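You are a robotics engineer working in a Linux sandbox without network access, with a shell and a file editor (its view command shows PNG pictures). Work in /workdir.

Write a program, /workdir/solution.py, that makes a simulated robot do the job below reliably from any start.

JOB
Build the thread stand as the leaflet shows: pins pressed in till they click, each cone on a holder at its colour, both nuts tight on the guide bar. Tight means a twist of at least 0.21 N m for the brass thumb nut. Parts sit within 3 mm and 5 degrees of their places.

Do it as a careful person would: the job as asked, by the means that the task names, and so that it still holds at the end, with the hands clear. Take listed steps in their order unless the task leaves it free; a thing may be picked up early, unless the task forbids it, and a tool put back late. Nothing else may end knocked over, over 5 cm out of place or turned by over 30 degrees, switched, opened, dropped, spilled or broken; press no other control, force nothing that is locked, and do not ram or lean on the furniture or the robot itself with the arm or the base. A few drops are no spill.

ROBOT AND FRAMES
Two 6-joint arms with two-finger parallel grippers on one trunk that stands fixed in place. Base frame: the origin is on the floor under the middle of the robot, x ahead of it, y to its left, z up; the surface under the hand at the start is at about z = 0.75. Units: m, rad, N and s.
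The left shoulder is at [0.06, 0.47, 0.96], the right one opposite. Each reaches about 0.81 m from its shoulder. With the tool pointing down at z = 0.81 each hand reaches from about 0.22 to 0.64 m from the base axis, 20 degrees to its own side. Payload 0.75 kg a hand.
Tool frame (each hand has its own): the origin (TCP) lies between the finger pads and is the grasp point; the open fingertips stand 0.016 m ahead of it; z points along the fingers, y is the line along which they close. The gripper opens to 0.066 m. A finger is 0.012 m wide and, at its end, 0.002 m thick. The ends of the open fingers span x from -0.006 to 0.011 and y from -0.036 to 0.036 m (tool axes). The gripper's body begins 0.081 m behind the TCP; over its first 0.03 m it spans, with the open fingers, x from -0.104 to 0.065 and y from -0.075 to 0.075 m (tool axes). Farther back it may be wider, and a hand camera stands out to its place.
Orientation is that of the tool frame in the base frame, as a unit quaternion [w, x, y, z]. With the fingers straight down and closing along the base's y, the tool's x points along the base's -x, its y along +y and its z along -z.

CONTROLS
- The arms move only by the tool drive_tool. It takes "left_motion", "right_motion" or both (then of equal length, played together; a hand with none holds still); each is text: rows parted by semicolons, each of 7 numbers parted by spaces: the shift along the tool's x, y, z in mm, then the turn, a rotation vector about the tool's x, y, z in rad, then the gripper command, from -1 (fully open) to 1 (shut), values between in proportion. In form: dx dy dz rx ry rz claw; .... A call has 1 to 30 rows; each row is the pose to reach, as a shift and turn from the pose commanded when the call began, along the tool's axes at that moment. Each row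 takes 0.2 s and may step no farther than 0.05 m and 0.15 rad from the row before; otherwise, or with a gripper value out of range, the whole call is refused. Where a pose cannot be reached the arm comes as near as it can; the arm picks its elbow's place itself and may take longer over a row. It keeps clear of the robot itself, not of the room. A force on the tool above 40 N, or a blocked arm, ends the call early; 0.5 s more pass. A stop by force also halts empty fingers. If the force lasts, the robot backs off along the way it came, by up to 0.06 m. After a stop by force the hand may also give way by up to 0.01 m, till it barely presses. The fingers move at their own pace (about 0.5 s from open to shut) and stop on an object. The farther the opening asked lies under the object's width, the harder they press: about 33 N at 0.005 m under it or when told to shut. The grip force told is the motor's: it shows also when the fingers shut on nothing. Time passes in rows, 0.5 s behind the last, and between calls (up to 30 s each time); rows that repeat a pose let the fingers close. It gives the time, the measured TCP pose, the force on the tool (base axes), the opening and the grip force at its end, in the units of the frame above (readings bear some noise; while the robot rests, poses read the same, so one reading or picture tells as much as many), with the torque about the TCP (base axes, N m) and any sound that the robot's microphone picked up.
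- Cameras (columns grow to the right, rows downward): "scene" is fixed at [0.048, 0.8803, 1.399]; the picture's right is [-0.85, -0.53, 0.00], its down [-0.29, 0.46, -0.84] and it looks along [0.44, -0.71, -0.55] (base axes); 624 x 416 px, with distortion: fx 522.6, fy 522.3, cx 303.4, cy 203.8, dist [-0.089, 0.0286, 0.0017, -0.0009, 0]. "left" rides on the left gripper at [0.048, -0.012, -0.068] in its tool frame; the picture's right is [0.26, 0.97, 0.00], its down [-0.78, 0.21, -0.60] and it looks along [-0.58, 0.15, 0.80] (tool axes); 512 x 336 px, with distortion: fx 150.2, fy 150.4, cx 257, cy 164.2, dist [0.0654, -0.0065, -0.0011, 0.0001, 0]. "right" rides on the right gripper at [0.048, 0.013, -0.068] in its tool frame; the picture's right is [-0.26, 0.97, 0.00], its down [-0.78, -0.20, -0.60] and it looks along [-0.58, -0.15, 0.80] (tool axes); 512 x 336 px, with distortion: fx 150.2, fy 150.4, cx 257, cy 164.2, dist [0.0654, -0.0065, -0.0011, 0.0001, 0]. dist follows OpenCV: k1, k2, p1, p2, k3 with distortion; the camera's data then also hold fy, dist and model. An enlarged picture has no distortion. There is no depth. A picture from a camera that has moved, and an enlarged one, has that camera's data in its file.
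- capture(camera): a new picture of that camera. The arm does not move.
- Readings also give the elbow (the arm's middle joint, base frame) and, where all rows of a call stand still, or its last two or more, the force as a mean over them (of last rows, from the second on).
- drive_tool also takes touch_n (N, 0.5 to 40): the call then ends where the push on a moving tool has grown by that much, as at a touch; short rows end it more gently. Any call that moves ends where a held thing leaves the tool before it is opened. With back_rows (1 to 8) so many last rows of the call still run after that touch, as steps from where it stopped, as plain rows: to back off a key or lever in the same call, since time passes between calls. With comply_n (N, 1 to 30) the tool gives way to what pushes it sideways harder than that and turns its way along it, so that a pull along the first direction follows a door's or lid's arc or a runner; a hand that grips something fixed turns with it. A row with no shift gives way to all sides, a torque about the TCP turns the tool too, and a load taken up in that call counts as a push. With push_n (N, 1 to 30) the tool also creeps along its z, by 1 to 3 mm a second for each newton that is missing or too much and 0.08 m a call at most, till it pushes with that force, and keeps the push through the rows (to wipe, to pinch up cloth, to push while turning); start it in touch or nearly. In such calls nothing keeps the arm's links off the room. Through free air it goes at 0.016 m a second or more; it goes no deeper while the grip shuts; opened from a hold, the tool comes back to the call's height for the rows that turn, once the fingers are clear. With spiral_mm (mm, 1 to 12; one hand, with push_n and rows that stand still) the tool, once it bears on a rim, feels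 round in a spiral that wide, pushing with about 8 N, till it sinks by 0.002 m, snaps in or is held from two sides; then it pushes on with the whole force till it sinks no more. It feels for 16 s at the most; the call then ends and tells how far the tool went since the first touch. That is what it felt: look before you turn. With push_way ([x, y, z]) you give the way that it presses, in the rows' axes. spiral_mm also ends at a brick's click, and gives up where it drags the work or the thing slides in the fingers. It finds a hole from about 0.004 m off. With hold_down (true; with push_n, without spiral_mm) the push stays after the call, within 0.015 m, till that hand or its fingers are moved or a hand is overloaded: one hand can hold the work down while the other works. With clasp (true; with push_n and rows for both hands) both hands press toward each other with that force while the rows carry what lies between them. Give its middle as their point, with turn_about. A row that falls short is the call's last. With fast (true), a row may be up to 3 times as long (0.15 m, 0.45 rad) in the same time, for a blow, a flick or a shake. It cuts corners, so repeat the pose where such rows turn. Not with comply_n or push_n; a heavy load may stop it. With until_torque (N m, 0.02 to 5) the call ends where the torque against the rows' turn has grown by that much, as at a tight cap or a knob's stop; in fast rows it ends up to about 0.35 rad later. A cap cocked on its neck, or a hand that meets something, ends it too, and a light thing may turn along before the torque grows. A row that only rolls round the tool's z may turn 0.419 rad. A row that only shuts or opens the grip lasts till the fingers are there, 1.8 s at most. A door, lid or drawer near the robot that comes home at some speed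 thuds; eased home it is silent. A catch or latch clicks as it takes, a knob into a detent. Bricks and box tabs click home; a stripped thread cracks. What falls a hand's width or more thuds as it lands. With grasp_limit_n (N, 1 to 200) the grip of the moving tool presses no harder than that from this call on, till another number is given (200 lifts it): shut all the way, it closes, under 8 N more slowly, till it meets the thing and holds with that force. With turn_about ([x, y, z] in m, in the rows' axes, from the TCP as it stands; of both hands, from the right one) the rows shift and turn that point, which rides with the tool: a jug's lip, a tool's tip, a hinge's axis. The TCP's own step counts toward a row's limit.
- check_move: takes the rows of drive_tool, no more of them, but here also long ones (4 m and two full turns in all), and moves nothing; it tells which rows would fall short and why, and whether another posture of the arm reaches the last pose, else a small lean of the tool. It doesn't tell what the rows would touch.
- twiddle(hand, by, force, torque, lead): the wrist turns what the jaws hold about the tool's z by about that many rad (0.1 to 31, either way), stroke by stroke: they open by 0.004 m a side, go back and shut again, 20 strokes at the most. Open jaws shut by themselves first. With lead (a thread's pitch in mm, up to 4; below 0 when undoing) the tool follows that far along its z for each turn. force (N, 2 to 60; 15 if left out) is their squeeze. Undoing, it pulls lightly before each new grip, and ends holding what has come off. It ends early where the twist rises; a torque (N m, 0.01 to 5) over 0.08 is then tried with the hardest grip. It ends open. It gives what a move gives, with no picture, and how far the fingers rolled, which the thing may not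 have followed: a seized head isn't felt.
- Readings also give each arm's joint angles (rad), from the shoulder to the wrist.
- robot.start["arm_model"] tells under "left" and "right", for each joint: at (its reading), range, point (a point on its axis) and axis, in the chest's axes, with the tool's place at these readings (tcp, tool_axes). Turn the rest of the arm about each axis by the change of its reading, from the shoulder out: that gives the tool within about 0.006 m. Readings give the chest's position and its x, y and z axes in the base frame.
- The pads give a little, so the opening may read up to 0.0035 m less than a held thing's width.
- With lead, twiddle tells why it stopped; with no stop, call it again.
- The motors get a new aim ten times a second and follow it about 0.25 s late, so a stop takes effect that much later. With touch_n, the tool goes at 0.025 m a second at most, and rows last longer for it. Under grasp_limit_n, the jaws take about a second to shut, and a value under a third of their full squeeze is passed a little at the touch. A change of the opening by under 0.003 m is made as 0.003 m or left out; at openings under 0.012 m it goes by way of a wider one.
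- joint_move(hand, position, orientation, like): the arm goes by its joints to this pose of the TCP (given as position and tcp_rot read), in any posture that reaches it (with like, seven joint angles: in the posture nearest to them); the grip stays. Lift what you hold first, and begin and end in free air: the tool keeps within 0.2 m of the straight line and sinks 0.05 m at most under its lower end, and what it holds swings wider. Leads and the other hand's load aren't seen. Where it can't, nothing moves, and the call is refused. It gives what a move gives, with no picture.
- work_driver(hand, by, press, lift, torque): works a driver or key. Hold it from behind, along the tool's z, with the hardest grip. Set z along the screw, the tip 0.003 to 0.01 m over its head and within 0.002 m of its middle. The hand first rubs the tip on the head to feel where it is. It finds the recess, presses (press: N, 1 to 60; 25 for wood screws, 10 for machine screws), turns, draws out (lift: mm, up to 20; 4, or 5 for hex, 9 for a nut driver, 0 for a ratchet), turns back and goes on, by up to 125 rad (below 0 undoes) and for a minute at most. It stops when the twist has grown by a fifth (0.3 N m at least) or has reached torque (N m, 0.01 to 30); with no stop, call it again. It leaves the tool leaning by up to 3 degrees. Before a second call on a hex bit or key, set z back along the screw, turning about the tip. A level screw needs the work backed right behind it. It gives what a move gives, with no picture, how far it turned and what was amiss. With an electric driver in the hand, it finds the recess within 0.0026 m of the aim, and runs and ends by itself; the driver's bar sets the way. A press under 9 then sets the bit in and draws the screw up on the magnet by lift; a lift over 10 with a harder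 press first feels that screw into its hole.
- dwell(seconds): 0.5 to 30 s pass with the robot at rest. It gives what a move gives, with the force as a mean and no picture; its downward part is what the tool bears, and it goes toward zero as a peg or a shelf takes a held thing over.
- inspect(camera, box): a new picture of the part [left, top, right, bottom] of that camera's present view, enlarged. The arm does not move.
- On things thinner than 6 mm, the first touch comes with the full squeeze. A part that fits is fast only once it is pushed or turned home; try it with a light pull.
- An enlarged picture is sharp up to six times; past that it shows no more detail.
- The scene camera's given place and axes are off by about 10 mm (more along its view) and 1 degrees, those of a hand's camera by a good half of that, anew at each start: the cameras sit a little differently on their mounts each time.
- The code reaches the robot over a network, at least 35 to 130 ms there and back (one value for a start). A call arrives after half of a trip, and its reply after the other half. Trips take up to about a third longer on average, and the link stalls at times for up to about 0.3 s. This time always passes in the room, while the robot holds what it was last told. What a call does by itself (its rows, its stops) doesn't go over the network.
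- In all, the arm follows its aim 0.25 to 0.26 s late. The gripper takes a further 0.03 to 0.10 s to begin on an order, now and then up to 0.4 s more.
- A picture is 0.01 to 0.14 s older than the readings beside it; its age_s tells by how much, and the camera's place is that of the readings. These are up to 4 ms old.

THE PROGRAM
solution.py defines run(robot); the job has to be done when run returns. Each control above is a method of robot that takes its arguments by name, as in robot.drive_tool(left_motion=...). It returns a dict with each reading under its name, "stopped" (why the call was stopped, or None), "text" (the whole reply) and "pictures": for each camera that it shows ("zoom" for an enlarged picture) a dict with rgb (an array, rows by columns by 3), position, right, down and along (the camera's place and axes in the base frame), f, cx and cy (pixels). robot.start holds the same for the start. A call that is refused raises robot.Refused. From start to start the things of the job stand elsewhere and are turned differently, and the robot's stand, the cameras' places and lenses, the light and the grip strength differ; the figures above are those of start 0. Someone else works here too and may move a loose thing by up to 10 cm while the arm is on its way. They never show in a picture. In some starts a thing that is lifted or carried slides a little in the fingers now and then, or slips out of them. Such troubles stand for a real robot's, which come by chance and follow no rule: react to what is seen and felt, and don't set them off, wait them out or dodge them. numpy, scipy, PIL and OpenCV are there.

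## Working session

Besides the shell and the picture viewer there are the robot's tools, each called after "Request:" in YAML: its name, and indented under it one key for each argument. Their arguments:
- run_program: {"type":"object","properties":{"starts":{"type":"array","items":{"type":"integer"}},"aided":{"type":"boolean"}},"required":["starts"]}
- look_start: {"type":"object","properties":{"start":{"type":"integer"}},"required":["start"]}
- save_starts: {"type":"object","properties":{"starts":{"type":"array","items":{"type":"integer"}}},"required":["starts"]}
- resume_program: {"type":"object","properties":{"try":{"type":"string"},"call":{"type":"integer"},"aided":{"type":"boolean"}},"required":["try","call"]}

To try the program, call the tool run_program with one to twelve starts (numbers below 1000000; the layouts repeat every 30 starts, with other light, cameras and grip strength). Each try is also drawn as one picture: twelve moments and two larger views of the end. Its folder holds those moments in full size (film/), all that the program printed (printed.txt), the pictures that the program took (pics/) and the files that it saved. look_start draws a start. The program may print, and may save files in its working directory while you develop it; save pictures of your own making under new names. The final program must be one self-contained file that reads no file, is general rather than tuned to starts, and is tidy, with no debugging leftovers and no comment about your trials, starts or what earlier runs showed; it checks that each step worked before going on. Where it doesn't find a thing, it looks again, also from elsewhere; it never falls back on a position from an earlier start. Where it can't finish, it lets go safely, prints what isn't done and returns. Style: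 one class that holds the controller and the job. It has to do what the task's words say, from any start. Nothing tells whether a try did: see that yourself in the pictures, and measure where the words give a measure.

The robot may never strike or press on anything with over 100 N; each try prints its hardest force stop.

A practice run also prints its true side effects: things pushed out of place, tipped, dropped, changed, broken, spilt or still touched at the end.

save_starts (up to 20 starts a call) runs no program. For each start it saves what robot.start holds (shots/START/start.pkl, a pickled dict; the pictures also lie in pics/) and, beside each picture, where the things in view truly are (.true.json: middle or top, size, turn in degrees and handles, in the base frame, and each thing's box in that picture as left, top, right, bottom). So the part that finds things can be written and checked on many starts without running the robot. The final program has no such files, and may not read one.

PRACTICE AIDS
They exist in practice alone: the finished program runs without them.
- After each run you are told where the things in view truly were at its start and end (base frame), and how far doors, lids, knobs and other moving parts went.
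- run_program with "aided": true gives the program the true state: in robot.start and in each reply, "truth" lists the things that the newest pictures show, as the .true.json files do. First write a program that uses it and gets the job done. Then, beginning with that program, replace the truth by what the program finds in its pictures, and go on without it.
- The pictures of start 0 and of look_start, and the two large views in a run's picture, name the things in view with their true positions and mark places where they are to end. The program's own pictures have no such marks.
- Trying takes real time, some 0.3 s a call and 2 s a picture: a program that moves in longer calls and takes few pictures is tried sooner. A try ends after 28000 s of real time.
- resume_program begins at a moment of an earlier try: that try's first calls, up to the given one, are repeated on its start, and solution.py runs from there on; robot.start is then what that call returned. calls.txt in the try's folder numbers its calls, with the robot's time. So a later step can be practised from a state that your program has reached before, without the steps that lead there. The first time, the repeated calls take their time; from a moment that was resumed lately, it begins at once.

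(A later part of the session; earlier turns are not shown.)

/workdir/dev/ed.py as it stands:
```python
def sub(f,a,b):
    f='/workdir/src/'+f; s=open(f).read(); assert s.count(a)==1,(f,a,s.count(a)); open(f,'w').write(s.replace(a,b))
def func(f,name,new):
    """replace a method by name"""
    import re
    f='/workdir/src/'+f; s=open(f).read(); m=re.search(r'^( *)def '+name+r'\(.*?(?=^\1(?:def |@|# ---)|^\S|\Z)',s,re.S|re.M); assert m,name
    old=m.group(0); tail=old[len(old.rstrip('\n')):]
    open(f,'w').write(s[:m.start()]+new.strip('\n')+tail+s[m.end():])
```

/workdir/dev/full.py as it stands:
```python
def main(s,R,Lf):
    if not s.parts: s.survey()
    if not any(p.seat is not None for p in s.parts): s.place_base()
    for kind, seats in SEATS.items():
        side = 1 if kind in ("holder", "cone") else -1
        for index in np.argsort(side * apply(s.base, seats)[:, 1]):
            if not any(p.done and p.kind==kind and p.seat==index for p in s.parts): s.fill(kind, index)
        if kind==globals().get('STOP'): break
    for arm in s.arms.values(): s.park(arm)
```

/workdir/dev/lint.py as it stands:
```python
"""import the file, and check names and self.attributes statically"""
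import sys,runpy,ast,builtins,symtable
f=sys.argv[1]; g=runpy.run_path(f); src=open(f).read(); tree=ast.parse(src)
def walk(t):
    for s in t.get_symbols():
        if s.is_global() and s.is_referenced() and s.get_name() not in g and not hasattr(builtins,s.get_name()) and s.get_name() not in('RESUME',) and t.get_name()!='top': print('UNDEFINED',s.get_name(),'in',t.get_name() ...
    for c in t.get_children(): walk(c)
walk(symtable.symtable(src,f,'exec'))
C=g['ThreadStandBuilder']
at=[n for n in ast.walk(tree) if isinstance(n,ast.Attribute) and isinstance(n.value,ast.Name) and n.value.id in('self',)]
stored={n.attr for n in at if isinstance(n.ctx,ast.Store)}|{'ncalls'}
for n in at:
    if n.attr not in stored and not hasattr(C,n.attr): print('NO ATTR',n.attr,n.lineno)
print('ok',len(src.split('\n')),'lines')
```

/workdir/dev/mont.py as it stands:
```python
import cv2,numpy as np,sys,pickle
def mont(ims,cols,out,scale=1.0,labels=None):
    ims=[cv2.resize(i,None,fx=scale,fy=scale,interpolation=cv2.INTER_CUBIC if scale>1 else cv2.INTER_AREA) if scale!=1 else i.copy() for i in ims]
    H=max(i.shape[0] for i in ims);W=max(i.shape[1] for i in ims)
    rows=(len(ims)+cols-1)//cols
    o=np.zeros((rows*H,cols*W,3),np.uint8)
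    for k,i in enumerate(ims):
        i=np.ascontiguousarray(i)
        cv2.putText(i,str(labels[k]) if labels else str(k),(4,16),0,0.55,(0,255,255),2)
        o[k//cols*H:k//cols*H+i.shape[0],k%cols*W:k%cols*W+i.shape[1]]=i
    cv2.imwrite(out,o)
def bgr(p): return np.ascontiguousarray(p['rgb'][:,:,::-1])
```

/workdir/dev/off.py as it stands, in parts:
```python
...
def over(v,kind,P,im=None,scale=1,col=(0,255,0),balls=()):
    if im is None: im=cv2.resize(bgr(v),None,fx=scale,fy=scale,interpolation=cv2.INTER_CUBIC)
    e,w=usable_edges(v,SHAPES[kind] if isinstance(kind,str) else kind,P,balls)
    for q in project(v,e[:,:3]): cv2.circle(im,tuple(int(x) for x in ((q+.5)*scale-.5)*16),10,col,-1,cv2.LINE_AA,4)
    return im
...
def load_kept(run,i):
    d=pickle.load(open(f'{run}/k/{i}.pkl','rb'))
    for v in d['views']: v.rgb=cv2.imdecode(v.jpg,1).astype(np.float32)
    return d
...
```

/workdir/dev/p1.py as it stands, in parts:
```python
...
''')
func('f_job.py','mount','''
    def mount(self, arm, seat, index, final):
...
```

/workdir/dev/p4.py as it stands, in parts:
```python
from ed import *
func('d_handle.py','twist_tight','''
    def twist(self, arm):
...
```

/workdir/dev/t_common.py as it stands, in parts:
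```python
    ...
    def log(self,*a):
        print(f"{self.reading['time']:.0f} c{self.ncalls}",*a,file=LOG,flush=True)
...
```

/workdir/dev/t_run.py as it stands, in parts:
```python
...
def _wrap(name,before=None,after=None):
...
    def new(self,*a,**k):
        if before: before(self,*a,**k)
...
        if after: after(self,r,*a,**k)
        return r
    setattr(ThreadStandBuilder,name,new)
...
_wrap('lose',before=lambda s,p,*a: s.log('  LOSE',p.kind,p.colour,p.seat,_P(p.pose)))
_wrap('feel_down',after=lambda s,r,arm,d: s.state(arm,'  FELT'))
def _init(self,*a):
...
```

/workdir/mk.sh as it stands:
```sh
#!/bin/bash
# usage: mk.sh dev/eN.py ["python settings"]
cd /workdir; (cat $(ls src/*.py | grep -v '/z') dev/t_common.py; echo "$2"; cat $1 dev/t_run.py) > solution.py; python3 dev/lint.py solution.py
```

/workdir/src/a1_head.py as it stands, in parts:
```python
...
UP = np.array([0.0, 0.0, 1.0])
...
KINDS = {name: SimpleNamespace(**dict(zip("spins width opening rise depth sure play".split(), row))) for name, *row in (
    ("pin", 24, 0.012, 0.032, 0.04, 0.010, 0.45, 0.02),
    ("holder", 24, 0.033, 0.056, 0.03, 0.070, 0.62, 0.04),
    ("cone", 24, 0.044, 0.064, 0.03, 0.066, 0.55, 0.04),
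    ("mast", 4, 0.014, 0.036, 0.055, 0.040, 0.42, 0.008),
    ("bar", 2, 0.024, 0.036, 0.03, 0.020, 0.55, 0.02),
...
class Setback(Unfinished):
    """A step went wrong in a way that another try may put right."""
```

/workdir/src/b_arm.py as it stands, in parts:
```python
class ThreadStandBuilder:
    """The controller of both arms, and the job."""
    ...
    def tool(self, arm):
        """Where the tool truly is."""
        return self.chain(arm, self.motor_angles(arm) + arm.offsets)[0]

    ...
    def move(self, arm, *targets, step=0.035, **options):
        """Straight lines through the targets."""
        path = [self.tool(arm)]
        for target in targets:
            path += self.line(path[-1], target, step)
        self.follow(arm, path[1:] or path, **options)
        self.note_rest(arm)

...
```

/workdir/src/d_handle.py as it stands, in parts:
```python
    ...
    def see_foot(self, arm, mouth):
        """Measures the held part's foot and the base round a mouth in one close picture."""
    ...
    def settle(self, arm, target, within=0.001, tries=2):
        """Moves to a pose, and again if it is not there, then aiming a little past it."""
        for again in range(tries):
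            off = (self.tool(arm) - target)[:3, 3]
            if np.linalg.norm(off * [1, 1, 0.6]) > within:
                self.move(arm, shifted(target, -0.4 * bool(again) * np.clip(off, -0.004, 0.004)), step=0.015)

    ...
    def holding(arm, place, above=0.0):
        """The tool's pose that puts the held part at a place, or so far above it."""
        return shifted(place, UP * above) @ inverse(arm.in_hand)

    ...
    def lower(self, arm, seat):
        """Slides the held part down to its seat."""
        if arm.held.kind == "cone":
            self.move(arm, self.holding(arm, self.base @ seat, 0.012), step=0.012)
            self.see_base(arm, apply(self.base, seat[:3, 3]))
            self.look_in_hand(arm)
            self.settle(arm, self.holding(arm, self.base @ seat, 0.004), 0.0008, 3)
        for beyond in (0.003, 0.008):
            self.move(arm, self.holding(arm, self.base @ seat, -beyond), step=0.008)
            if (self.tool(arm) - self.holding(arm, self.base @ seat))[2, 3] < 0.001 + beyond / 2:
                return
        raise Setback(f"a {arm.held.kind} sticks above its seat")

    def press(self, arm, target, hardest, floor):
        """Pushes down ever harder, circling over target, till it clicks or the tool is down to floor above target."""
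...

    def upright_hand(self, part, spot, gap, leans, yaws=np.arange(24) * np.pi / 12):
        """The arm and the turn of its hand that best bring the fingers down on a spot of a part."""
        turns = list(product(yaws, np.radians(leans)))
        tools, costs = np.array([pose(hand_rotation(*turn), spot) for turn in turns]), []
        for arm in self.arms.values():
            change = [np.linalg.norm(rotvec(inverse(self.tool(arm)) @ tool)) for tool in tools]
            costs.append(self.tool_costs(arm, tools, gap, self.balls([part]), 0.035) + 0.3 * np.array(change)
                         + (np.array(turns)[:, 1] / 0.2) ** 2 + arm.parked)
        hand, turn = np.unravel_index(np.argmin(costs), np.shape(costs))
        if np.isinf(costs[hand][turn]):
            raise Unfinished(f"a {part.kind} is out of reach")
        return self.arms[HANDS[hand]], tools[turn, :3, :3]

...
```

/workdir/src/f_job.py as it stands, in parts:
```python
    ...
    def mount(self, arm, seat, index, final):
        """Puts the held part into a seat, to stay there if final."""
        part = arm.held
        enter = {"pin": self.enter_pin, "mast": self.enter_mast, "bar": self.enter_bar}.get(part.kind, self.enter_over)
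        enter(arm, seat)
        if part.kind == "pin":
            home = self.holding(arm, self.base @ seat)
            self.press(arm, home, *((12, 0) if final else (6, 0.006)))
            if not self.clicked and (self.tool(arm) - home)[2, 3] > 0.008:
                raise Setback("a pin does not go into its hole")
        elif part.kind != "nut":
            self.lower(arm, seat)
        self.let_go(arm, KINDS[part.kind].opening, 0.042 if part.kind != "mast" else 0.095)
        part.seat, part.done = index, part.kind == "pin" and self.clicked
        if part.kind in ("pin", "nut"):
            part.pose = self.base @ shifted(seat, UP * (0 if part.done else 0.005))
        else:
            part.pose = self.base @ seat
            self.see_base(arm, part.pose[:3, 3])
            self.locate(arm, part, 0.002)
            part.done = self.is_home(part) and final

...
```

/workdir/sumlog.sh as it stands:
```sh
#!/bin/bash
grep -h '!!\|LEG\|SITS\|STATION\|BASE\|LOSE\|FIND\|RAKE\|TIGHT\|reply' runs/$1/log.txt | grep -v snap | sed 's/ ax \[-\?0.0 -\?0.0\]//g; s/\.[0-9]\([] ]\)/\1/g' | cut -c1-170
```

Request:
run_program:
  starts: [211,223,232,244,256,267]

```text
start 211: the program ran to its end; ended at 882 s after 647 calls; force stops 0; side effects: none; picture: runs/065_start211/film.png
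truly, at the start (base frame, m): thread stand base middle [0.505, -0.046, 0.778], turned 94.0 degrees; cone holder middle [0.29, 0.225, 0.779], turned -90.0 degrees; red thread cone middle [0.421, 0.332, 0.811], turned -147.0 degrees; cone holder middle [0.37, 0.225, 0.779], turned -90.0 degrees; yellow thread cone middle [0.29, 0.315, 0.811], turned -90.0 degrees; cone holder middle [0.45, 0.225, 0.779], turned -90.0 degrees; green thread cone middle [0.544, 0.341, 0.811], turned 155.0 degrees; cone holder middle [0.567, 0.228, 0.779], turned -113.0 degrees; blue thread cone middle [0.387, 0.425, 0.803], turned 6.0 degrees; square mast middle [0.351, -0.431, 0.861], turned -92.0 degrees; square mast middle [0.348, -0.494, 0.861], turned -92.0 degrees; thread guide bar middle [0.247, -0.363, 0.772], turned -92.0 degrees; spool pin middle [0.358, -0.235, 0.8], turned -92.0 degrees; spool pin middle [0.357, -0.28, 0.8], turned -92.0 degrees; spool pin middle [0.355, -0.325, 0.8], turned -92.0 degrees; spool pin middle [0.353, -0.37, 0.8], turned -92.0 degrees
truly, at the end (base frame, m): thread stand base middle [0.32, -0.018, 0.778], turned 100.0 degrees; cone holder middle [0.312, 0.091, 0.787], turned -47.0 degrees; red thread cone middle [0.352, -0.122, 0.823], turned 71.0 degrees; yellow thread cone middle [0.339, -0.051, 0.823], turned -79.0 degrees; cone holder middle [0.339, -0.05, 0.787], turned -139.0 degrees; green thread cone middle [0.326, 0.022, 0.823], turned 104.0 degrees; cone holder middle [0.352, -0.121, 0.787], turned -175.0 degrees; blue thread cone middle [0.312, 0.091, 0.823], turned -28.0 degrees; square mast middle [0.298, -0.159, 0.869], turned -80.0 degrees; square mast middle [0.249, 0.107, 0.869], turned -80.0 degrees; thread guide bar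 middle [0.273, -0.025, 0.956], turned -80.0 degrees; brass thumb nut middle [0.249, 0.107, 0.968], turned -167.0 degrees; brass thumb nut middle [0.299, -0.457, 0.766], turned 5.0 degrees; mast board middle [0.303, -0.365, 0.768], turned -92.0 degrees; thread cone board middle [0.41, 0.27, 0.754], turned -90.0 degrees; bagged beige trousers middle [0.652, -0.473, 0.779], turned -103.0 degrees
n advance
    self.take(part, leg)
    ~~~~~~~~~^^^^^^^^^^^
  File "solution.py", line 1714, in take
    self.locate(arm, part, 0.005)
    ~~~~~~~~~~~^^^^^^^^^^^^^^^^^^
  File "solution.py", line 1630, in locate
    self.lose(part)
    ~~~~~~~~~^^^^^^
  File "solution.py", line 2341, in new
    r=old(self,*a,**k)
  File "solution.py", line 1542, in lose
    part.last_pose, part.last_seen = part.pose, middle_of(part.kind, part.pose) if near is None else near
                                     ^^^^^^^^^
AttributeError: 'ThreadStandBuilder' object has no attribute 'pose'. Did you mean: 'lose'?

done [4, 4, 4, 2, 1, 1] wall 1270 cpu 47 sim 881.6

start 223: the program ran to its end; ended at 853 s after 632 calls; force stops 0; side effects: none; picture: runs/065_start223/film.png
truly, at the start (base frame, m): thread stand base middle [0.452, -0.023, 0.778], turned -81.0 degrees; cone holder middle [0.297, 0.221, 0.779], turned -90.0 degrees; red thread cone middle [0.439, 0.428, 0.803], turned -167.0 degrees; cone holder middle [0.377, 0.222, 0.779], turned -90.0 degrees; yellow thread cone middle [0.297, 0.311, 0.811], turned -90.0 degrees; cone holder middle [0.457, 0.222, 0.779], turned -90.0 degrees; green thread cone middle [0.582, 0.347, 0.808], turned -132.0 degrees; cone holder middle [0.564, 0.217, 0.779], turned -10.0 degrees; blue thread cone middle [0.377, 0.312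, 0.811], turned -90.0 degrees; square mast middle [0.39, -0.436, 0.861], turned -93.0 degrees; square mast middle [0.387, -0.5, 0.861], turned -93.0 degrees; thread guide bar middle [0.287, -0.367, 0.772], turned -93.0 degrees; spool pin middle [0.399, -0.241, 0.8], turned -93.0 degrees; spool pin middle [0.397, -0.286, 0.8], turned -93.0 degrees; spool pin middle [0.395, -0.331, 0.8], turned -93.0 degrees; spool pin middle [0.393, -0.376, 0.8], turned -93.0 degrees
truly, at the end (base frame, m): thread stand base middle [0.301, -0.038, 0.778], turned -89.0 degrees; cone holder middle [0.288, -0.002, 0.787], turned -105.0 degrees; red thread cone middle [0.287, 0.069, 0.823], turned 135.0 degrees; cone holder middle [0.287, 0.07, 0.787], turned -121.0 degrees; yellow thread cone middle [0.288, -0.002, 0.823], turned -124.0 degrees; cone holder middle [0.289, -0.075, 0.787], turned -105.0 degrees; green thread cone middle [0.288, -0.075, 0.823], turned 127.0 degrees; cone holder middle [0.289, -0.147, 0.787], turned -30.0 degrees; blue thread cone middle [0.289, -0.148, 0.823], turned -43.0 degrees; square mast middle [0.35, -0.173, 0.869], turned -89.0 degrees; square mast middle [0.347, 0.097, 0.869], turned -91.0 degrees; thread guide bar middle [0.348, -0.037, 0.956], turned -89.0 degrees; brass thumb nut middle [0.347, 0.097, 0.968], turned -156.0 degrees; brass thumb nut middle [0.328, -0.435, 0.766], turned -84.0 degrees; mast board middle [0.343, -0.37, 0.768], turned -93.0 degrees; bagged beige trousers middle [0.652, -0.473, 0.779], turned -103.0 degrees
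n advance
    self.take(part, leg)
    ~~~~~~~~~^^^^^^^^^^^
  File "solution.py", line 1714, in take
    self.locate(arm, part, 0.005)
    ~~~~~~~~~~~^^^^^^^^^^^^^^^^^^
  File "solution.py", line 1630, in locate
    self.lose(part)
    ~~~~~~~~~^^^^^^
  File "solution.py", line 2341, in new
    r=old(self,*a,**k)
  File "solution.py", line 1542, in lose
    part.last_pose, part.last_seen = part.pose, middle_of(part.kind, part.pose) if near is None else near
                                     ^^^^^^^^^
AttributeError: 'ThreadStandBuilder' object has no attribute 'pose'. Did you mean: 'lose'?

done [4, 4, 4, 2, 1, 1] wall 1287 cpu 44 sim 852.9

start 232: the program ran to its end; ended at 1034 s after 739 calls; force stops 0; side effects: none; picture: runs/065_start232/film.png
truly, at the start (base frame, m): thread stand base middle [0.451, -0.073, 0.778], turned -93.0 degrees; cone holder middle [0.34, 0.175, 0.779], turned -90.0 degrees; red thread cone middle [0.5, 0.265, 0.811], turned -90.0 degrees; cone holder middle [0.42, 0.175, 0.779], turned -90.0 degrees; yellow thread cone middle [0.34, 0.265, 0.811], turned -90.0 degrees; cone holder middle [0.5, 0.175, 0.779], turned -90.0 degrees; green thread cone middle [0.584, 0.307, 0.811], turned -123.0 degrees; cone holder middle [0.607, 0.166, 0.779], turned 103.0 degrees; blue thread cone middle [0.484, 0.364, 0.803], turned 148.0 degrees; square mast middle [0.453, -0.501, 0.861], turned -90.0 degrees; square mast middle [0.453, -0.565, 0.861], turned -90.0 degrees; thread guide bar middle [0.347, -0.437, 0.772], turned -90.0 degrees; spool pin middle [0.453, -0.305, 0.8], turned -90.0 degrees; spool pin middle [0.453, -0.35, 0.8], turned -90.0 degrees; spool pin middle [0.453, -0.395, 0.8], turned -90.0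 degrees; spool pin middle [0.453, -0.44, 0.8], turned -90.0 degrees
truly, at the end (base frame, m): thread stand base middle [0.34, -0.067, 0.778], turned -87.0 degrees; cone holder middle [0.332, -0.175, 0.787], turned -3.0 degrees; red thread cone middle [0.321, 0.041, 0.823], turned -119.0 degrees; cone holder middle [0.325, -0.031, 0.787], turned -103.0 degrees; yellow thread cone middle [0.324, -0.032, 0.823], turned -88.0 degrees; cone holder middle [0.322, 0.041, 0.787], turned -125.0 degrees; green thread cone middle [0.329, -0.104, 0.823], turned 178.0 degrees; cone holder middle [0.329, -0.104, 0.787], turned 76.0 degrees; blue thread cone middle [0.333, -0.176, 0.823], turned -164.0 degrees; square mast middle [0.38, 0.07, 0.869], turned 91.0 degrees; square mast middle [0.394, -0.199, 0.869], turned -89.0 degrees; thread guide bar middle [0.388, -0.064, 0.956], turned -87.0 degrees; brass thumb nut middle [0.38, 0.07, 0.968], turned -14.0 degrees; brass thumb nut middle [0.394, -0.199, 0.968], turned -6.0 degrees; mast board middle [0.403, -0.437, 0.768], turned -90.0 degrees; thread cone board middle [0.46, 0.22, 0.754], turned -90.0 degrees
done [4, 4, 4, 2, 1, 2] wall 1660 cpu 48 sim 1033.7

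start 244: the program ran to its end; ended at 917 s after 672 calls; force stops 0; side effects: none; picture: runs/065_start244/film.png
truly, at the start (base frame, m): thread stand base middle [0.419, -0.009, 0.778], turned -98.0 degrees; cone holder middle [0.24, 0.225, 0.779], turned -90.0 degrees; red thread cone middle [0.4, 0.315, 0.811], turned -90.0 degrees; cone holder middle [0.32, 0.225, 0.779], turned -90.0 degrees; yellow thread cone middle [0.24, 0.315, 0.811], turned -90.0 degrees; cone holder middle [0.4, 0.225, 0.779], turned -90.0 degrees; green thread cone middle [0.511, 0.319, 0.811], turned -21.0 degrees; cone holder middle [0.48, 0.225, 0.779], turned -90.0 degrees; blue thread cone middle [0.321, 0.335, 0.811], turned -139.0 degrees; square mast middle [0.35, -0.434, 0.861], turned -83.0 degrees; square mast middle [0.359, -0.497, 0.861], turned -83.0 degrees; thread guide bar middle [0.237, -0.384, 0.772], turned -83.0 degrees; spool pin middle [0.325, -0.239, 0.8], turned -83.0 degrees; spool pin middle [0.331, -0.284, 0.8], turned -83.0 degrees; spool pin middle [0.337, -0.328, 0.8], turned -83.0 degrees; spool pin middle [0.342, -0.373, 0.8], turned -83.0 degrees
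truly, at the end (base frame, m): thread stand base middle [0.277, -0.031, 0.778], turned -92.0 degrees; cone holder middle [0.267, 0.078, 0.787], turned -120.0 degrees; red thread cone middle [0.267, 0.077, 0.823], turned -121.0 degrees; cone holder middle [0.265, 0.005, 0.787], turned -132.0 degrees; yellow thread cone middle [0.265, 0.005, 0.823], turned -104.0 degrees; green thread cone middle [0.263, -0.068, 0.823], turned -83.0 degrees; cone holder middle [0.261, -0.139, 0.787], turned -172.0 degrees; blue thread cone middle [0.261, -0.141, 0.823], turned 94.0 degrees; square mast middle [0.328, 0.102, 0.869], turned 87.0 degrees; square mast middle [0.32, -0.168, 0.869], turned -2.0 degrees; thread guide bar middle [0.323, -0.033, 0.956], turned -92.0 degrees; brass thumb nut middle [0.328, 0.102, 0.968], turned -159.0 degrees; brass thumb nut middle [0.293, -0.474, 0.766], turned 105.0 degrees; mast board middle [0.292, -0.377, 0.768], turned -83.0 degrees; bagged beige trousers middle [0.602, -0.473, 0.779], turned -103.0 degrees; folded sarong middle [0.603, -0.474, 0.759], turned -103.0 degrees
98 c42 !! Setback the base is not where it was
n advance
    self.take(part, leg)
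    ~~~~~~~~~^^^^^^^^^^^
  File "solution.py", line 1714, in take
    self.locate(arm, part, 0.005)
    ~~~~~~~~~~~^^^^^^^^^^^^^^^^^^
  File "solution.py", line 1630, in locate
    self.lose(part)
    ~~~~~~~~~^^^^^^
  File "solution.py", line 2341, in new
    r=old(self,*a,**k)
  File "solution.py", line 1542, in lose
    part.last_pose, part.last_seen = part.pose, middle_of(part.kind, part.pose) if near is None else near
                                     ^^^^^^^^^
AttributeError: 'ThreadStandBuilder' object has no attribute 'pose'. Did you mean: 'lose'?

done [4, 4, 4, 2, 1, 1] wall 1369 cpu 52 sim 916.9

start 256: the program ran to its end; ended at 201 s after 100 calls; force stops 0; side effects: none; picture: runs/065_start256/film.png
truly, at the start (base frame, m): thread stand base middle [0.549, -0.02, 0.778], turned -90.0 degrees; cone holder middle [0.382, 0.237, 0.779], turned -92.0 degrees; red thread cone middle [0.557, 0.421, 0.803], turned 143.0 degrees; cone holder middle [0.462, 0.234, 0.779], turned -92.0 degrees; yellow thread cone middle [0.386, 0.327, 0.811], turned -92.0 degrees; cone holder middle [0.542, 0.231, 0.779], turned -92.0 degrees; green thread cone middle [0.655, 0.379, 0.807], turned 149.0 degrees; cone holder middle [0.636, 0.199, 0.779], turned -106.0 degrees; blue thread cone middle [0.47, 0.356, 0.811], turned 77.0 degrees; square mast middle [0.453, -0.422, 0.861], turned -89.0 degrees; square mast middle [0.454, -0.486, 0.861], turned -89.0 degrees; thread guide bar middle [0.346, -0.36, 0.772], turned -89.0 degrees; spool pin middle [0.449, -0.226, 0.8], turned -89.0 degrees; spool pin middle [0.45, -0.271, 0.8], turned -89.0 degrees; spool pin middle [0.451, -0.316, 0.8], turned -89.0 degrees; spool pin middle [0.452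, -0.361, 0.8], turned -89.0 degrees
truly, at the end (base frame, m): thread stand base middle [0.38, -0.031, 0.778], turned -91.0 degrees; cone holder middle [0.382, 0.237, 0.779], turned -92.0 degrees; red thread cone middle [0.557, 0.421, 0.803], turned 143.0 degrees; cone holder middle [0.462, 0.234, 0.779], turned -92.0 degrees; yellow thread cone middle [0.386, 0.327, 0.811], turned -92.0 degrees; cone holder middle [0.542, 0.231, 0.779], turned -92.0 degrees; green thread cone middle [0.655, 0.379, 0.807], turned 149.0 degrees; cone holder middle [0.636, 0.199, 0.779], turned -106.0 degrees; blue thread cone middle [0.47, 0.356, 0.811], turned 77.0 degrees; square mast middle [0.453, -0.422, 0.861], turned -89.0 degrees; square mast middle [0.454, -0.486, 0.861], turned -89.0 degrees; thread guide bar middle [0.346, -0.36, 0.772], turned -89.0 degrees; spool pin middle [0.36, 0.136, 0.768], turned -22.0 degrees; spool pin middle [0.45, -0.271, 0.8], turned -89.0 degrees; spool pin middle [0.451, -0.316, 0.8], turned -89.0 degrees; spool pin middle [0.452, -0.361, 0.8], turned -89.0 degrees
n self.press_pin(part)
           ~~~~~~~~~~~~~~^^^^^^
  File "solution.py", line 1969, in press_pin
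    self.locate(arm, part, 0.003)
    ~~~~~~~~~~~^^^^^^^^^^^^^^^^^^
  File "solution.py", line 1630, in locate
    self.lose(part)
    ~~~~~~~~~^^^^^^
  File "solution.py", line 2341, in new
    r=old(self,*a,**k)
  File "solution.py", line 1542, in lose
    part.last_pose, part.last_seen = part.pose, middle_of(part.kind, part.pose) if near is None else near
                                     ^^^^^^^^^
AttributeError: 'ThreadStandBuilder' object has no attribute 'pose'. Did you mean: 'lose'?

done [0, 0, 0, 0, 0, 0] wall 215 cpu 20 sim 200.4

start 267: the program ran to its end; ended at 828 s after 652 calls; force stops 0; side effects: none; picture: runs/065_start267/film.png
truly, at the start (base frame, m): thread stand base middle [0.455, -0.075, 0.778], turned -83.0 degrees; cone holder middle [0.34, 0.175, 0.779], turned -90.0 degrees; red thread cone middle [0.5, 0.265, 0.811], turned -90.0 degrees; cone holder middle [0.42, 0.175, 0.779], turned -90.0 degrees; yellow thread cone middle [0.328, 0.388, 0.803], turned 175.0 degrees; cone holder middle [0.5, 0.175, 0.779], turned -90.0 degrees; green thread cone middle [0.611, 0.261, 0.811], turned 145.0 degrees; cone holder middle [0.58, 0.175, 0.779], turned -90.0 degrees; blue thread cone middle [0.507, 0.38, 0.803], turned 80.0 degrees; square mast middle [0.425, -0.474, 0.861], turned -90.0 degrees; square mast middle [0.425, -0.538, 0.861], turned -90.0 degrees; thread guide bar middle [0.319, -0.41, 0.772], turned -90.0 degrees; spool pin middle [0.425, -0.278, 0.8], turned -90.0 degrees; spool pin middle [0.425, -0.323, 0.8], turned -90.0 degrees; spool pin middle [0.425, -0.368, 0.8], turned -90.0 degrees; spool pin middle [0.425, -0.413, 0.8], turned -90.0 degrees
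truly, at the end (base frame, m): thread stand base middle [0.354, -0.06, 0.778], turned -83.0 degrees; red thread cone middle [0.328, 0.046, 0.823], turned -115.0 degrees; cone holder middle [0.337, -0.025, 0.787], turned -111.0 degrees; yellow thread cone middle [0.338, -0.026, 0.823], turned 80.0 degrees; cone holder middle [0.328, 0.046, 0.787], turned -109.0 degrees; green thread cone middle [0.345, -0.097, 0.823], turned 107.0 degrees; blue thread cone middle [0.354, -0.169, 0.823], turned 132.0 degrees; square mast middle [0.385, 0.08, 0.869], turned -173.0 degrees; square mast middle [0.417, -0.188, 0.869], turned -83.0 degrees; thread guide bar middle [0.4, -0.053, 0.956], turned -83.0 degrees; brass thumb nut middle [0.372, -0.36, 0.766], turned -90.0 degrees; brass thumb nut middle [0.374, -0.455, 0.766], turned -28.0 degrees; mast board middle [0.375, -0.41, 0.768], turned -90.0 degrees; bagged beige trousers middle [0.702, -0.523, 0.779], turned -103.0 degrees; folded sarong middle [0.703, -0.524, 0.759], turned -103.0 degrees; open laundry bag middle [0.715, -0.527, 0.771]
627 c481 !! Setback a mast sticks above its seat
654 c510 !! Setback a mast sticks above its seat
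680 c538 !! Setback a mast sticks above its seat
n advance
    self.take(part, leg)
    ~~~~~~~~~^^^^^^^^^^^
  File "solution.py", line 1714, in take
    self.locate(arm, part, 0.005)
    ~~~~~~~~~~~^^^^^^^^^^^^^^^^^^
  File "solution.py", line 1630, in locate
    self.lose(part)
    ~~~~~~~~~^^^^^^
  File "solution.py", line 2341, in new
    r=old(self,*a,**k)
  File "solution.py", line 1542, in lose
    part.last_pose, part.last_seen = part.pose, middle_of(part.kind, part.pose) if near is None else near
                                     ^^^^^^^^^
AttributeError: 'ThreadStandBuilder' object has no attribute 'pose'. Did you mean: 'lose'?

done [4, 4, 4, 2, 1, 0] wall 1169 cpu 45 sim 828.2
```

```bash
cd /workdir; python3 - <<'E'
s=open('dev/t_run.py').read()
s=s.replace("        r=old(self,*a,**k)\n","        r=old(*a,**k) if static else old(self,*a,**k)\n").replace("    old=getattr(ThreadStandBuilder,name)\n","    old=getattr(ThreadStandBuilder,name); static=isinstance(ThreadStandBuilder.__dict__[name],staticmethod)\n")
open('dev/t_run.py','w').write(s)
E
awk '{c=substr($2,2)+0} c>=76' runs/065_start256/log.txt | cut -c1-130 | sed 's/  */ /g' | head -60
```

```text
167 c76 #21 pin [449.5 -223.2 800.1] ax [-1.2 -1.3] yaw 91 sh 0.91 mv [-0.8 0.0 -0.8]
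172 c77 travel right [0.370 0.078 0.854] [59 20 1] err [-2.6 -0.6 -2.8] [0.0 0.1 0.5] F [-0 1 2] gap 0.0106
172 c78 #22 base n 60 sh 1.00 mv [-0.9 0.4 0.7 0.2 0.0 0.0]
172 c79 #23 pin [364.6 78.6 786.1] ax [0.2 -0.1] yaw 60 sh 0.97 mv [-0.4 0.1 -1.1]
172 c79 #24 base n 24 sh 0.89 mv [0.1 0.5 0.0 -0.0 0.0 0.1]
172 c79 foot [-2.4 -1.3 19.4]
173 c80 move err [-1.1 0.9 1.0] [0.2 -0.1 0.4] F [-2 -3 1] gap 0.0106
173 c81 #25 pin [366.4 80.8 774.5] ax [0.1 -0.2] yaw 60 sh 0.92 mv [0.4 -0.2 -0.1]
173 c81 #26 base n 17 sh 0.85 mv [-0.2 -0.5 0.0 0.0 -0.0 -0.0]
173 c81 foot [-0.4 1.3 7.8]
176 c82 peck 1.1 err [0.4 -0.9 -1.1] [0.1 -0.3 -0.3] F [-1 -4 7] gap 0.0106
176 c83 #27 pin [366.3 77.9 765.8] ax [0.7 0.7] yaw 59 sh 0.89 mv [-1.2 -0.8 0.3]
176 c83 #28 base n 9 sh 0.69 mv [-0.1 0.3 0.0 -0.0 0.0 0.0]
176 c83 foot [-0.4 -1.8 -0.9]
179 c84 peck 1.5 err [2.1 0.6 -1.5] [0.4 -0.5 0.1] F [2 3 8] gap 0.0106
179 c85 #29 pin [367.7 78.8 765.0] ax [1.5 2.1] yaw 59 sh 0.94 mv [-2.0 -3.1 -0.2]
179 c85 #30 base n 13 sh 0.76 mv [0.1 -0.4 0.0 -0.0 0.0 0.0]
179 c85 foot [0.9 -0.5 -1.7]
180 c86 press 9 lead [-1.6 -1.2] err [0.2 -0.4 8.6] [-0.2 -0.3 -0.3] F [6 9 5] gap 0.0107
181 c87 press 14 lead [-1.7 -1.0] err [0.1 -0.8 8.5] [0.1 -0.4 0.3] F [3 3 10] gap 0.0107
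182 c88 press 17 lead [-1.8 -0.5] err [-0.8 -3.1 8.5] [-0.5 0.2 -0.4] F [-2 -3 8] gap 0.0107
183 c89 press 22 lead [-1.3 1.3] err [0.6 0.8 7.6] [-0.1 -0.2 -0.1] F [-2 -3 16] gap 0.0107
184 c90 press 18 lead [-1.9 1.1] err [0.5 0.1 7.7] [0.1 -0.4 -0.1] F [6 9 11] gap 0.0107
185 c91 press 20 lead [-2.1 0.5] err [-1.8 -3.7 7.5] [-0.7 0.2 -0.1] F [2 3 10] gap 0.0107
186 c92 press 23 lead [-0.7 3.3] err [-0.3 -1.2 6.6] [-0.8 0.1 0.1] F [-2 -4 16] gap 0.0107
188 c93 press 19 lead [-1.2 3.9] err [0.8 1.5 6.2] [-0.5 -0.1 0.0] F [-2 -5 12] gap 0.0107
188 c93 PRESS False err [0.8 1.5 6.2] [-0.5 -0.1 0.0] F [-2 -5 12] gap 0.0107
188 c94 move err [0.8 2.2 0.6] [0.5 -0.1 -0.2] F [-5 -8 -0] gap 0.0107
190 c95 grip [370.7 82.5 828.9] F [-2 -3 1] gap 0.0317
191 c96 move err [-1.1 -0.5 -1.0] [-0.1 0.4 -0.4] F [6 9 -2] gap 0.0317
191 c96 ADVANCE pin 0
197 c97 travel right [0.370 -0.420 1.080] [6 17 0] err [-0.8 0.5 0.8] [-0.5 -0.0 -0.1] F [3 1 1] gap 0.0317
200 c98 travel left [0.367 0.079 0.880] [-15 -0 0] err [-0.1 1.2 0.3] [0.2 0.2 0.3] F [1 -1 2] gap 0.0322
200 c99 #31 base n 172 sh 0.97 mv [1.8 -0.1 0.4 0.1 0.1 -0.1]
200 c100 #32 pin [369.0 79.5 763.1] ax [2.0 3.8] yaw 59 sh 0.41 mv [0.4 0.2 1.7]
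200 c100 LOSE pin grey 0 [368.6 79.3 761.4] ax [0.1 -0.1] yaw 59
200 c100 Traceback (most recent call last):
```

```bash
cd /workdir; ./sumlog.sh 065_start267 | grep 'mast' | cut -c1-140; awk '{c=substr($2,2)+0} c>=455 && c<=511' runs/065_start267/log.txt | cut -c1-120 | sed 's/  */ /g' | grep -v 'travel\|grip' | head -60
```

```text
559 c421  LEG mast [422 -477 758] yaw -90 cost 4 right grasp 124 [-90 30 0] to 0 [381 76 766] ax [-0 0] yaw 97
627 c481 !! Setback a mast sticks above its seat
654 c510 !! Setback a mast sticks above its seat
680 c538 !! Setback a mast sticks above its seat
692 c546  LEG mast [497 -216 748] yaw 96 cost 4 right grasp 124 [6 30 -0] to 0 [381 76 766] ax [-0 0] yaw 97
737 c585   SITS mast True [1 -0 0] ax [-0 -0] yaw 178
737 c585  LEG mast [422 -541 758] yaw -90 cost 3 right grasp 137 [-0 15 0] to 1 [415 -191 765] ax [0 -0] yaw 7
781 c623   SITS mast True [-0 1 -1] ax [-0 0] yaw 90
604 c456 #168 mast [379.4 74.8 807.3] ax [-6.4 -7.5] yaw 97 sh 0.95 mv [0.6 -1.9 -0.2]
604 c456 #169 base n 5 sh 0.62 mv [0.8 0.1 -0.0 0.0 0.0 -0.0]
604 c456 foot [-2.0 -2.1 0.7]
606 c457 move err [-0.1 -0.9 0.9] [-0.1 -0.0 0.0] F [-8 -10 -3] gap 0.0133
606 c459 #170 mast [387.4 83.6 843.5] ax [-0.1 -0.1] yaw 97 sh 0.96 mv [0.3 0.3 -0.0]
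606 c459 #171 base n 0 sh 0.00 mv [-0.0 -0.0 -0.0 0.0 0.0 0.0]
606 c459 foot [6.1 6.7 36.9]
607 c460 move err [0.5 -0.0 -3.6] [-0.2 0.0 -0.0] F [2 2 2] gap 0.0133
614 c468 FELT [387.0 89.8 931.0] F [6 7 10] gap 0.0133
616 c469 move err [-0.4 0.6 -0.9] [0.1 0.2 -0.1] F [8 10 -2] gap 0.0133
616 c471 #172 mast [388.6 83.2 814.8] ax [-6.1 -5.4] yaw 97 sh 0.95 mv [-0.3 -5.1 -0.5]
616 c471 #173 base n 0 sh 0.00 mv [-0.0 -0.0 -0.0 0.0 0.0 0.0]
616 c471 foot [7.2 6.4 8.3]
617 c472 move err [-0.7 1.0 0.0] [-0.0 0.1 -0.0] F [8 10 -1] gap 0.0133
618 c475 #174 mast [385.2 83.5 810.0] ax [-6.0 -6.3] yaw 97 sh 0.97 mv [-0.2 -0.9 -0.0]
618 c475 #175 base n 0 sh 0.00 mv [-0.0 -0.0 -0.0 0.0 0.0 0.0]
618 c475 foot [3.8 6.6 3.4]
621 c478 #176 mast [380.0 75.9 807.0] ax [-6.1 -8.2] yaw 97 sh 0.96 mv [0.3 -0.8 -0.1]
621 c478 #177 base n 0 sh 0.00 mv [-0.0 -0.0 -0.0 0.0 0.0 0.0]
621 c478 foot [-1.4 -1.0 0.5]
626 c480 move err [2.5 0.1 15.3] [1.2 0.5 -1.2] F [0 -6 15] gap 0.0133
627 c481 move err [2.8 0.1 20.0] [1.6 0.3 -1.4] F [-2 -8 18] gap 0.0133
627 c481 !! Setback a mast sticks above its seat
630 c482 move err [-0.6 -0.4 2.4] [-0.0 -0.3 -0.1] F [1 2 -5] gap 0.0133
631 c484 #178 base n 0 sh 0.00 mv [0.0 0.0 0.0 0.0 0.0 0.0]
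631 c486 #179 mast [386.7 80.1 843.2] ax [0.1 1.5] yaw 97 sh 0.99 mv [-0.2 -3.0 0.1]
631 c486 #180 base n 0 sh 0.00 mv [-0.0 -0.0 -0.0 0.0 0.0 0.0]
631 c486 foot [5.3 3.2 36.6]
632 c487 move err [-2.0 1.1 -0.9] [-0.2 0.2 0.2] F [10 13 -0] gap 0.0133
641 c497 FELT [385.1 89.7 929.9] F [2 2 9] gap 0.0133
643 c498 move err [0.3 0.2 -1.1] [-0.1 -0.0 -0.2] F [7 8 -2] gap 0.0133
643 c500 #181 mast [390.8 83.1 814.8] ax [-6.5 -5.2] yaw 97 sh 0.97 mv [0.7 -4.3 -0.4]
643 c500 #182 base n 0 sh 0.00 mv [-0.0 -0.0 -0.0 0.0 0.0 0.0]
643 c500 foot [9.4 6.3 8.2]
644 c501 move err [-0.2 0.3 -1.1] [-0.2 -0.1 0.2] F [8 9 -3] gap 0.0133
645 c504 #183 mast [387.0 83.7 810.4] ax [-6.2 -7.3] yaw 98 sh 0.95 mv [0.5 -0.8 -0.0]
645 c504 #184 base n 0 sh 0.00 mv [-0.0 -0.0 -0.0 0.0 0.0 0.0]
645 c504 foot [5.7 6.8 3.9]
648 c507 #185 mast [381.9 76.1 806.8] ax [-6.6 -8.5] yaw 97 sh 0.97 mv [0.0 0.2 0.0]
648 c507 #186 base n 0 sh 0.00 mv [-0.0 -0.0 -0.0 0.0 0.0 0.0]
648 c507 foot [0.5 -0.8 0.3]
653 c509 move err [1.9 0.6 13.7] [1.1 0.7 -1.2] F [-2 -6 12] gap 0.0133
654 c510 move err [2.5 1.0 17.9] [1.2 0.7 -1.3] F [-4 -10 15] gap 0.0133
654 c510 !! Setback a mast sticks above its seat
656 c511 move err [-0.6 -0.3 1.7] [0.1 0.0 -0.1] F [2 2 -5] gap 0.0133
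```

```bash
cd /workdir; python3 - <<'E'
import glob,re
import numpy as np
rows=[]
for f in sorted(glob.glob('runs/05[0-9]*/log.txt')+glob.glob('runs/06*/log.txt')):
    L=open(f).read().split('\n'); foot=None; pecks=0; first=None; inpin=False
    for i,l in enumerate(L):
        if 'ADVANCE' in l: inpin='pin' in l; foot=None; pecks=0; first=None
        if not inpin: continue
        if ' peck ' in l: pecks+=1
        m=re.search(r'foot \[(.*)\]',l)
        if m: foot=[float(x) for x in m[1].split()]
        m=re.search(r' press \d+ lead \[.*?\] err \[(.*?)\]',l)
        if m and first is None: first=float(m[1].split()[2])
        m=re.search(r'PRESS (\w+) err \[(.*?)\].*F \[(.*?)\]',l)
        if m and foot is not None: rows.append((f[5:17],pecks,foot[2],round(np.hypot(*foot[:2]),1),first,m[1],float(m[2].split()[2])))
print(len(rows),'clicked',sum(r[5]=='True' for r in rows))
print('foot z',np.round(np.percentile([r[2] for r in rows],[0,10,25,50,75,90,100]),1),'pecks',np.bincount([r[1] for r in rows]))
print('shallow:',[(r[0][-3:],r[2],r[3],r[5][0],r[6]) for r in rows if r[2]>-2.3])
print('no click:',sorted(r[6] for r in rows if r[5]=='False'))
E
```

```text
59 clicked 19
foot z [-3.8 -2.9 -2.7 -2.3 -2.  -1.7 -1.4] pecks [ 0 39 10  7  1  1  0  0  0  0  0  0  1]
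shallow: [('71/', -1.7, np.float64(0.4), 'F', -4.4), ('71/', -2.1, np.float64(0.0), 'T', -0.5), ('58/', -2.2, np.float64(0.8), 'F', 3.3), ('58/', -2.1, np.float64(1.0), 'T', -1.0), ('120', -2.1, np.float64(0.5), 'F', 1.8), ('120', -1.5, np.float64(0.4), 'F', 3.2), ('127', -1.4, np.float64(0.2), 'F', 4.4), ('145', -2.0, np.float64(0.4), 'F', -0.3), ('145', -1.7, np.float64(0.4), 'F', 0.4), ('148', -2.1, np.float64(1.3), 'F', 3.3), ('134', -2.1, np.float64(0.4), 'T', -0.3), ('134', -1.5, np.float64(0.6), 'T', -0.2), ('120', -2.1, np.float64(0.1), 'F', 3.1), ('120', -1.8, np.float64(0.7), 'T', -1.5), ('127', -1.9, np.float64(0.4), 'T', -0.1), ('211', -1.6, np.float64(1.2), 'F', 1.1), ('223', -2.1, np.float64(0.5), 'T', 0.1), ('223', -2.1, np.float64(0.4), 'F', 4.4), ('223', -1.9, np.float64(1.3), 'T', 1.8), ('232', -2.2, np.float64(0.5), 'F', 3.5), ('232', -2.2, np.float64(0.7), 'F', 1.6), ('244', -1.9, np.float64(0.5), 'F', 3.3), ('244', -2.2, np.float64(0.4), 'F', 0.8), ('256', -1.7, np.float64(1.0), 'F', 6.2), ('267', -2.0, np.float64(0.1), 'T', 0.9), ('267', -1.7, np.float64(0.6), 'F', 4.0), ('267', -1.9, np.float64(0.6), 'F', 0.8)]
no click: [-4.4, -2.2, -1.5, -0.3, -0.3, 0.4, 0.8, 0.8, 1.1, 1.3, 1.6, 1.8, 2.1, 2.2, 2.3, 2.4, 2.5, 2.5, 2.5, 2.6, 2.6, 2.9, 2.9, 3.0, 3.0, 3.0, 3.1, 3.2, 3.2, 3.3, 3.3, 3.3, 3.5, 3.9, 4.0, 4.0, 4.2, 4.4, 4.4, 6.2]
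```

```bash
cd /workdir; python3 - <<'E'
import sys; sys.path.insert(0,'/workdir/dev')
from off import *
ims=[]
for n in (27,29,32):
    d=load_kept('runs/065_start256',n); v=d['views'][0]; f=d['fit'][-1]
    im=over(v,'pin',f.pose); ims.append(cv2.resize(im,None,fx=.8,fy=.8))
cv2.imwrite('/tmp/m.png',np.hstack(ims))
E
```

```text
(no output)
```

View /tmp/m.png

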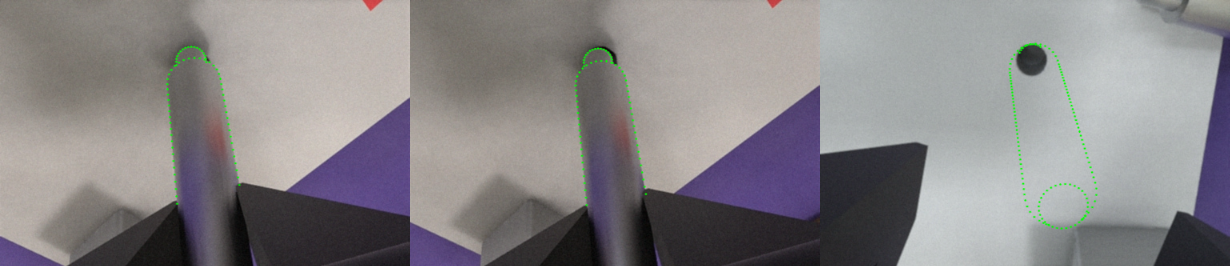

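```bash
cd /workdir; python3 - <<'E'
import glob,re
import numpy as np
rows=[]
for f in sorted(glob.glob('runs/05[0-9]*/log.txt')+glob.glob('runs/06*/log.txt')):
    L=open(f).read().split('\n'); e=None; z0=None
    for l in L:
        m=re.search(r'LEG pin.* to \d \[(.*?)\]',l)
        if m: z0=float(m[1].split()[2]); e=None
        m=re.search(r'PRESS False err \[(.*?)\]',l)
        if m: e=float(m[1].split()[2])
        m=re.search(r'#\d+ pin \[(.*?)\].* sh ([\d.]+)',l)
        if m and e is not None and z0: rows.append((e,round(float(m[1].split()[2])-z0,1))); e=None
print(sorted(rows))
E
cd dev; python3 - <<'E'
from ed import *
sub('f_job.py','''            home = self.holding(arm, self.base @ seat)
            self.press(arm, home, *((12, 0) if final else (6, 0.006)))
            if not self.clicked and (self.tool(arm) - home)[2, 3] > 0.008:
                raise Setback("a pin does not go into its hole")
        elif''','''            self.stick_in(arm, seat, final)
        elif''')
sub('d_handle.py','''    def upright_hand(''','''    def stick_in(self, arm, seat, final):
        """Pushes the held pin into its hole, so far that it stands by itself, or further if final."""
        home = self.holding(arm, self.base @ seat)
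        self.press(arm, home, *((12, 0) if final else (6, 0.005)))
        if not self.clicked:
            self.see_foot(arm, seat[:3, 3] + UP * KINDS["pin"].depth)
            felt, seen = ((self.tool(arm) - tool)[2, 3] for tool in (home, self.holding(arm, self.base @ seat)))
            if max(felt, seen) > 0.0065 or felt + seen > 0.0115:
                raise Setback("a pin does not go into its hole")

    def upright_hand(''')
sub('d_handle.py','''            self.settle(arm, self.holding(arm, self.base @ seat, 0.004), 0.0008, 3)
''','''            self.settle(arm, self.holding(arm, self.base @ seat, 0.004), 0.0008, 3)
        if arm.held.kind == "mast":
            # A mast that jams half way in slides home by itself once it is let go.
            self.move(arm, self.holding(arm, self.base @ seat, 0.016), step=0.008)
            if (self.tool(arm) - self.holding(arm, self.base @ seat))[2, 3] < 0.022:
                return self.move(arm, self.holding(arm, self.base @ seat, -0.003), step=0.008)
''')
E
cd ..; sed -i "s/^_wrap('feel_down'/_wrap('stick_in',after=lambda s,r,arm,seat,f: s.log('  STUCK IN',s.clicked,_r(1000*(s.tool(arm)-s.holding(arm,s.base@seat))[2,3])))\n_wrap('lower',after=lambda s,r,arm,seat: s.log('  LOWERED',arm.held.kind,_r(1000*(s.tool(arm)-s.holding(arm,s.base@seat))[:3,3])))\n&/" dev/t_run.py; ./mk.sh dev/full.py; grep ADVANCE runs/065_start256/log.txt; grep 'ADVANCE mast' runs/065_start267/log.txt
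```

```text
[(-4.4, 3.7), (-2.2, 3.6), (-1.5, 4.8), (-0.3, 5.2), (-0.3, 5.6), (0.4, 5.3), (0.8, 2.5), (1.1, 4.8), (1.3, 4.2), (1.6, 2.2), (1.8, 4.5), (2.1, 4.5), (2.2, 4.9), (2.3, 5.0), (2.4, 4.1), (2.5, 4.4), (2.5, 4.6), (2.5, 5.5), (2.6, 3.9), (2.6, 6.3), (2.9, 4.4), (2.9, 5.1), (3.0, 4.6), (3.0, 4.9), (3.0, 5.4), (3.1, 4.5), (3.2, 4.0), (3.2, 4.5), (3.3, 4.0), (3.3, 4.3), (3.3, 4.9), (3.5, 4.7), (3.9, 4.2), (4.0, 4.1), (4.0, 5.3), (4.2, 4.5), (4.4, 4.5), (4.4, 4.9), (6.2, 7.1)]
ok 2414 lines
150 c65 ADVANCE pin 0
191 c96 ADVANCE pin 0
559 c421 ADVANCE mast 0
692 c546 ADVANCE mast 0
737 c585 ADVANCE mast 1
```

```bash
cd /workdir/dev; python3 - <<'E'
from ed import *
sub('d_handle.py','''            felt, seen = ((self.tool(arm) - tool)[2, 3] for tool in (home, self.holding(arm, self.base @ seat)))
            if max(felt, seen) > 0.0065 or felt + seen > 0.0115:
''','''            if self.tool(arm)[2, 3] - min(home[2, 3], self.holding(arm, self.base @ seat)[2, 3]) > 0.007:
''')
E
cd ..; ./mk.sh dev/full.py "STOP='pin'"
```

```text
ok 2413 lines
```

Request:
resume_program:
  try: "065_start256"
  call: 65

```text
start 256: the program ran to its end; ended at 331 s after 128 calls; force stops 0; side effects: none; picture: runs/066_start256/film.png
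truly, at the start (base frame, m): thread stand base middle [0.549, -0.02, 0.778], turned -90.0 degrees; cone holder middle [0.382, 0.237, 0.779], turned -92.0 degrees; red thread cone middle [0.557, 0.421, 0.803], turned 143.0 degrees; cone holder middle [0.462, 0.234, 0.779], turned -92.0 degrees; yellow thread cone middle [0.386, 0.327, 0.811], turned -92.0 degrees; cone holder middle [0.542, 0.231, 0.779], turned -92.0 degrees; green thread cone middle [0.655, 0.379, 0.807], turned 149.0 degrees; cone holder middle [0.636, 0.199, 0.779], turned -106.0 degrees; blue thread cone middle [0.47, 0.356, 0.811], turned 77.0 degrees; square mast middle [0.453, -0.422, 0.861], turned -89.0 degrees; square mast middle [0.454, -0.486, 0.861], turned -89.0 degrees; thread guide bar middle [0.346, -0.36, 0.772], turned -89.0 degrees; spool pin middle [0.449, -0.226, 0.8], turned -89.0 degrees; spool pin middle [0.45, -0.271, 0.8], turned -89.0 degrees; spool pin middle [0.451, -0.316, 0.8], turned -89.0 degrees; spool pin middle [0.452, -0.361, 0.8], turned -89.0 degrees
truly, at the end (base frame, m): thread stand base middle [0.38, -0.031, 0.778], turned -91.0 degrees; cone holder middle [0.382, 0.237, 0.779], turned -92.0 degrees; red thread cone middle [0.557, 0.421, 0.803], turned 143.0 degrees; cone holder middle [0.462, 0.234, 0.779], turned -92.0 degrees; yellow thread cone middle [0.386, 0.327, 0.811], turned -92.0 degrees; cone holder middle [0.542, 0.231, 0.779], turned -92.0 degrees; green thread cone middle [0.655, 0.379, 0.807], turned 149.0 degrees; cone holder middle [0.636, 0.199, 0.779], turned -106.0 degrees; blue thread cone middle [0.47, 0.356, 0.811], turned 77.0 degrees; square mast middle [0.453, -0.422, 0.861], turned -89.0 degrees; square mast middle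 [0.454, -0.486, 0.861], turned -89.0 degrees; thread guide bar middle [0.346, -0.36, 0.772], turned -89.0 degrees; spool pin middle [0.37, 0.078, 0.796], turned -125.0 degrees; spool pin middle [0.368, 0.006, 0.797], turned -120.0 degrees; spool pin middle [0.366, -0.066, 0.796], turned 32.0 degrees; spool pin middle [0.367, -0.14, 0.796], turned 151.0 degrees
resume ('065_start256', 65)
done [4, 0, 0, 0, 0, 0] wall 237 cpu 6 sim 331.2
```

```bash
cd /workdir; grep -h '!!\|PRESS\|STUCK\|foot\|ADVANCE' runs/$(ls runs | tail -1)/log.txt | cut -c1-90 | sed 's/  */ /g' | awk '/foot/{f=$0;next} {if(f&&/PRESS|!!/)print f; f=""; print}' | head -40; ./mk.sh dev/full.py "STOP='mast'"
```

```text
150 c65 ADVANCE pin 0
176 c83 foot [0.8 0.7 -2.6]
185 c91 PRESS False err [0.4 -1.0 3.6] [-0.6 0.3 -0.3] F [-2 -5 11] gap 0.0106
185 c92 STUCK IN False [4.0]
189 c95 ADVANCE pin 0
209 c109 PRESS True err [0.7 1.5 -0.7] [0.7 0.2 0.1] F [-4 3 22] gap 0.0
210 c110 ADVANCE pin 1
236 c129 foot [0.2 0.3 -2.2]
240 c133 PRESS True err [0.2 -0.6 0.6] [-0.5 0.1 0.3] F [-1 -2 10] gap 0.0106
240 c133 STUCK IN True [0.6]
244 c136 ADVANCE pin 2
271 c155 foot [0.6 0.5 -2.8]
276 c159 PRESS True err [-0.4 0.1 -0.4] [-0.5 0.2 0.3] F [-3 -3 11] gap 0.0107
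276 c159 STUCK IN True [-0.4]
279 c162 ADVANCE pin 3
314 c183 foot [-0.1 0.2 -1.9]
320 c188 PRESS True err [3.2 -1.5 -1.9] [-0.7 -1.0 -0.1] F [0 0 12] gap 0.0104
320 c188 STUCK IN True [-1.9]
ok 2413 lines
```

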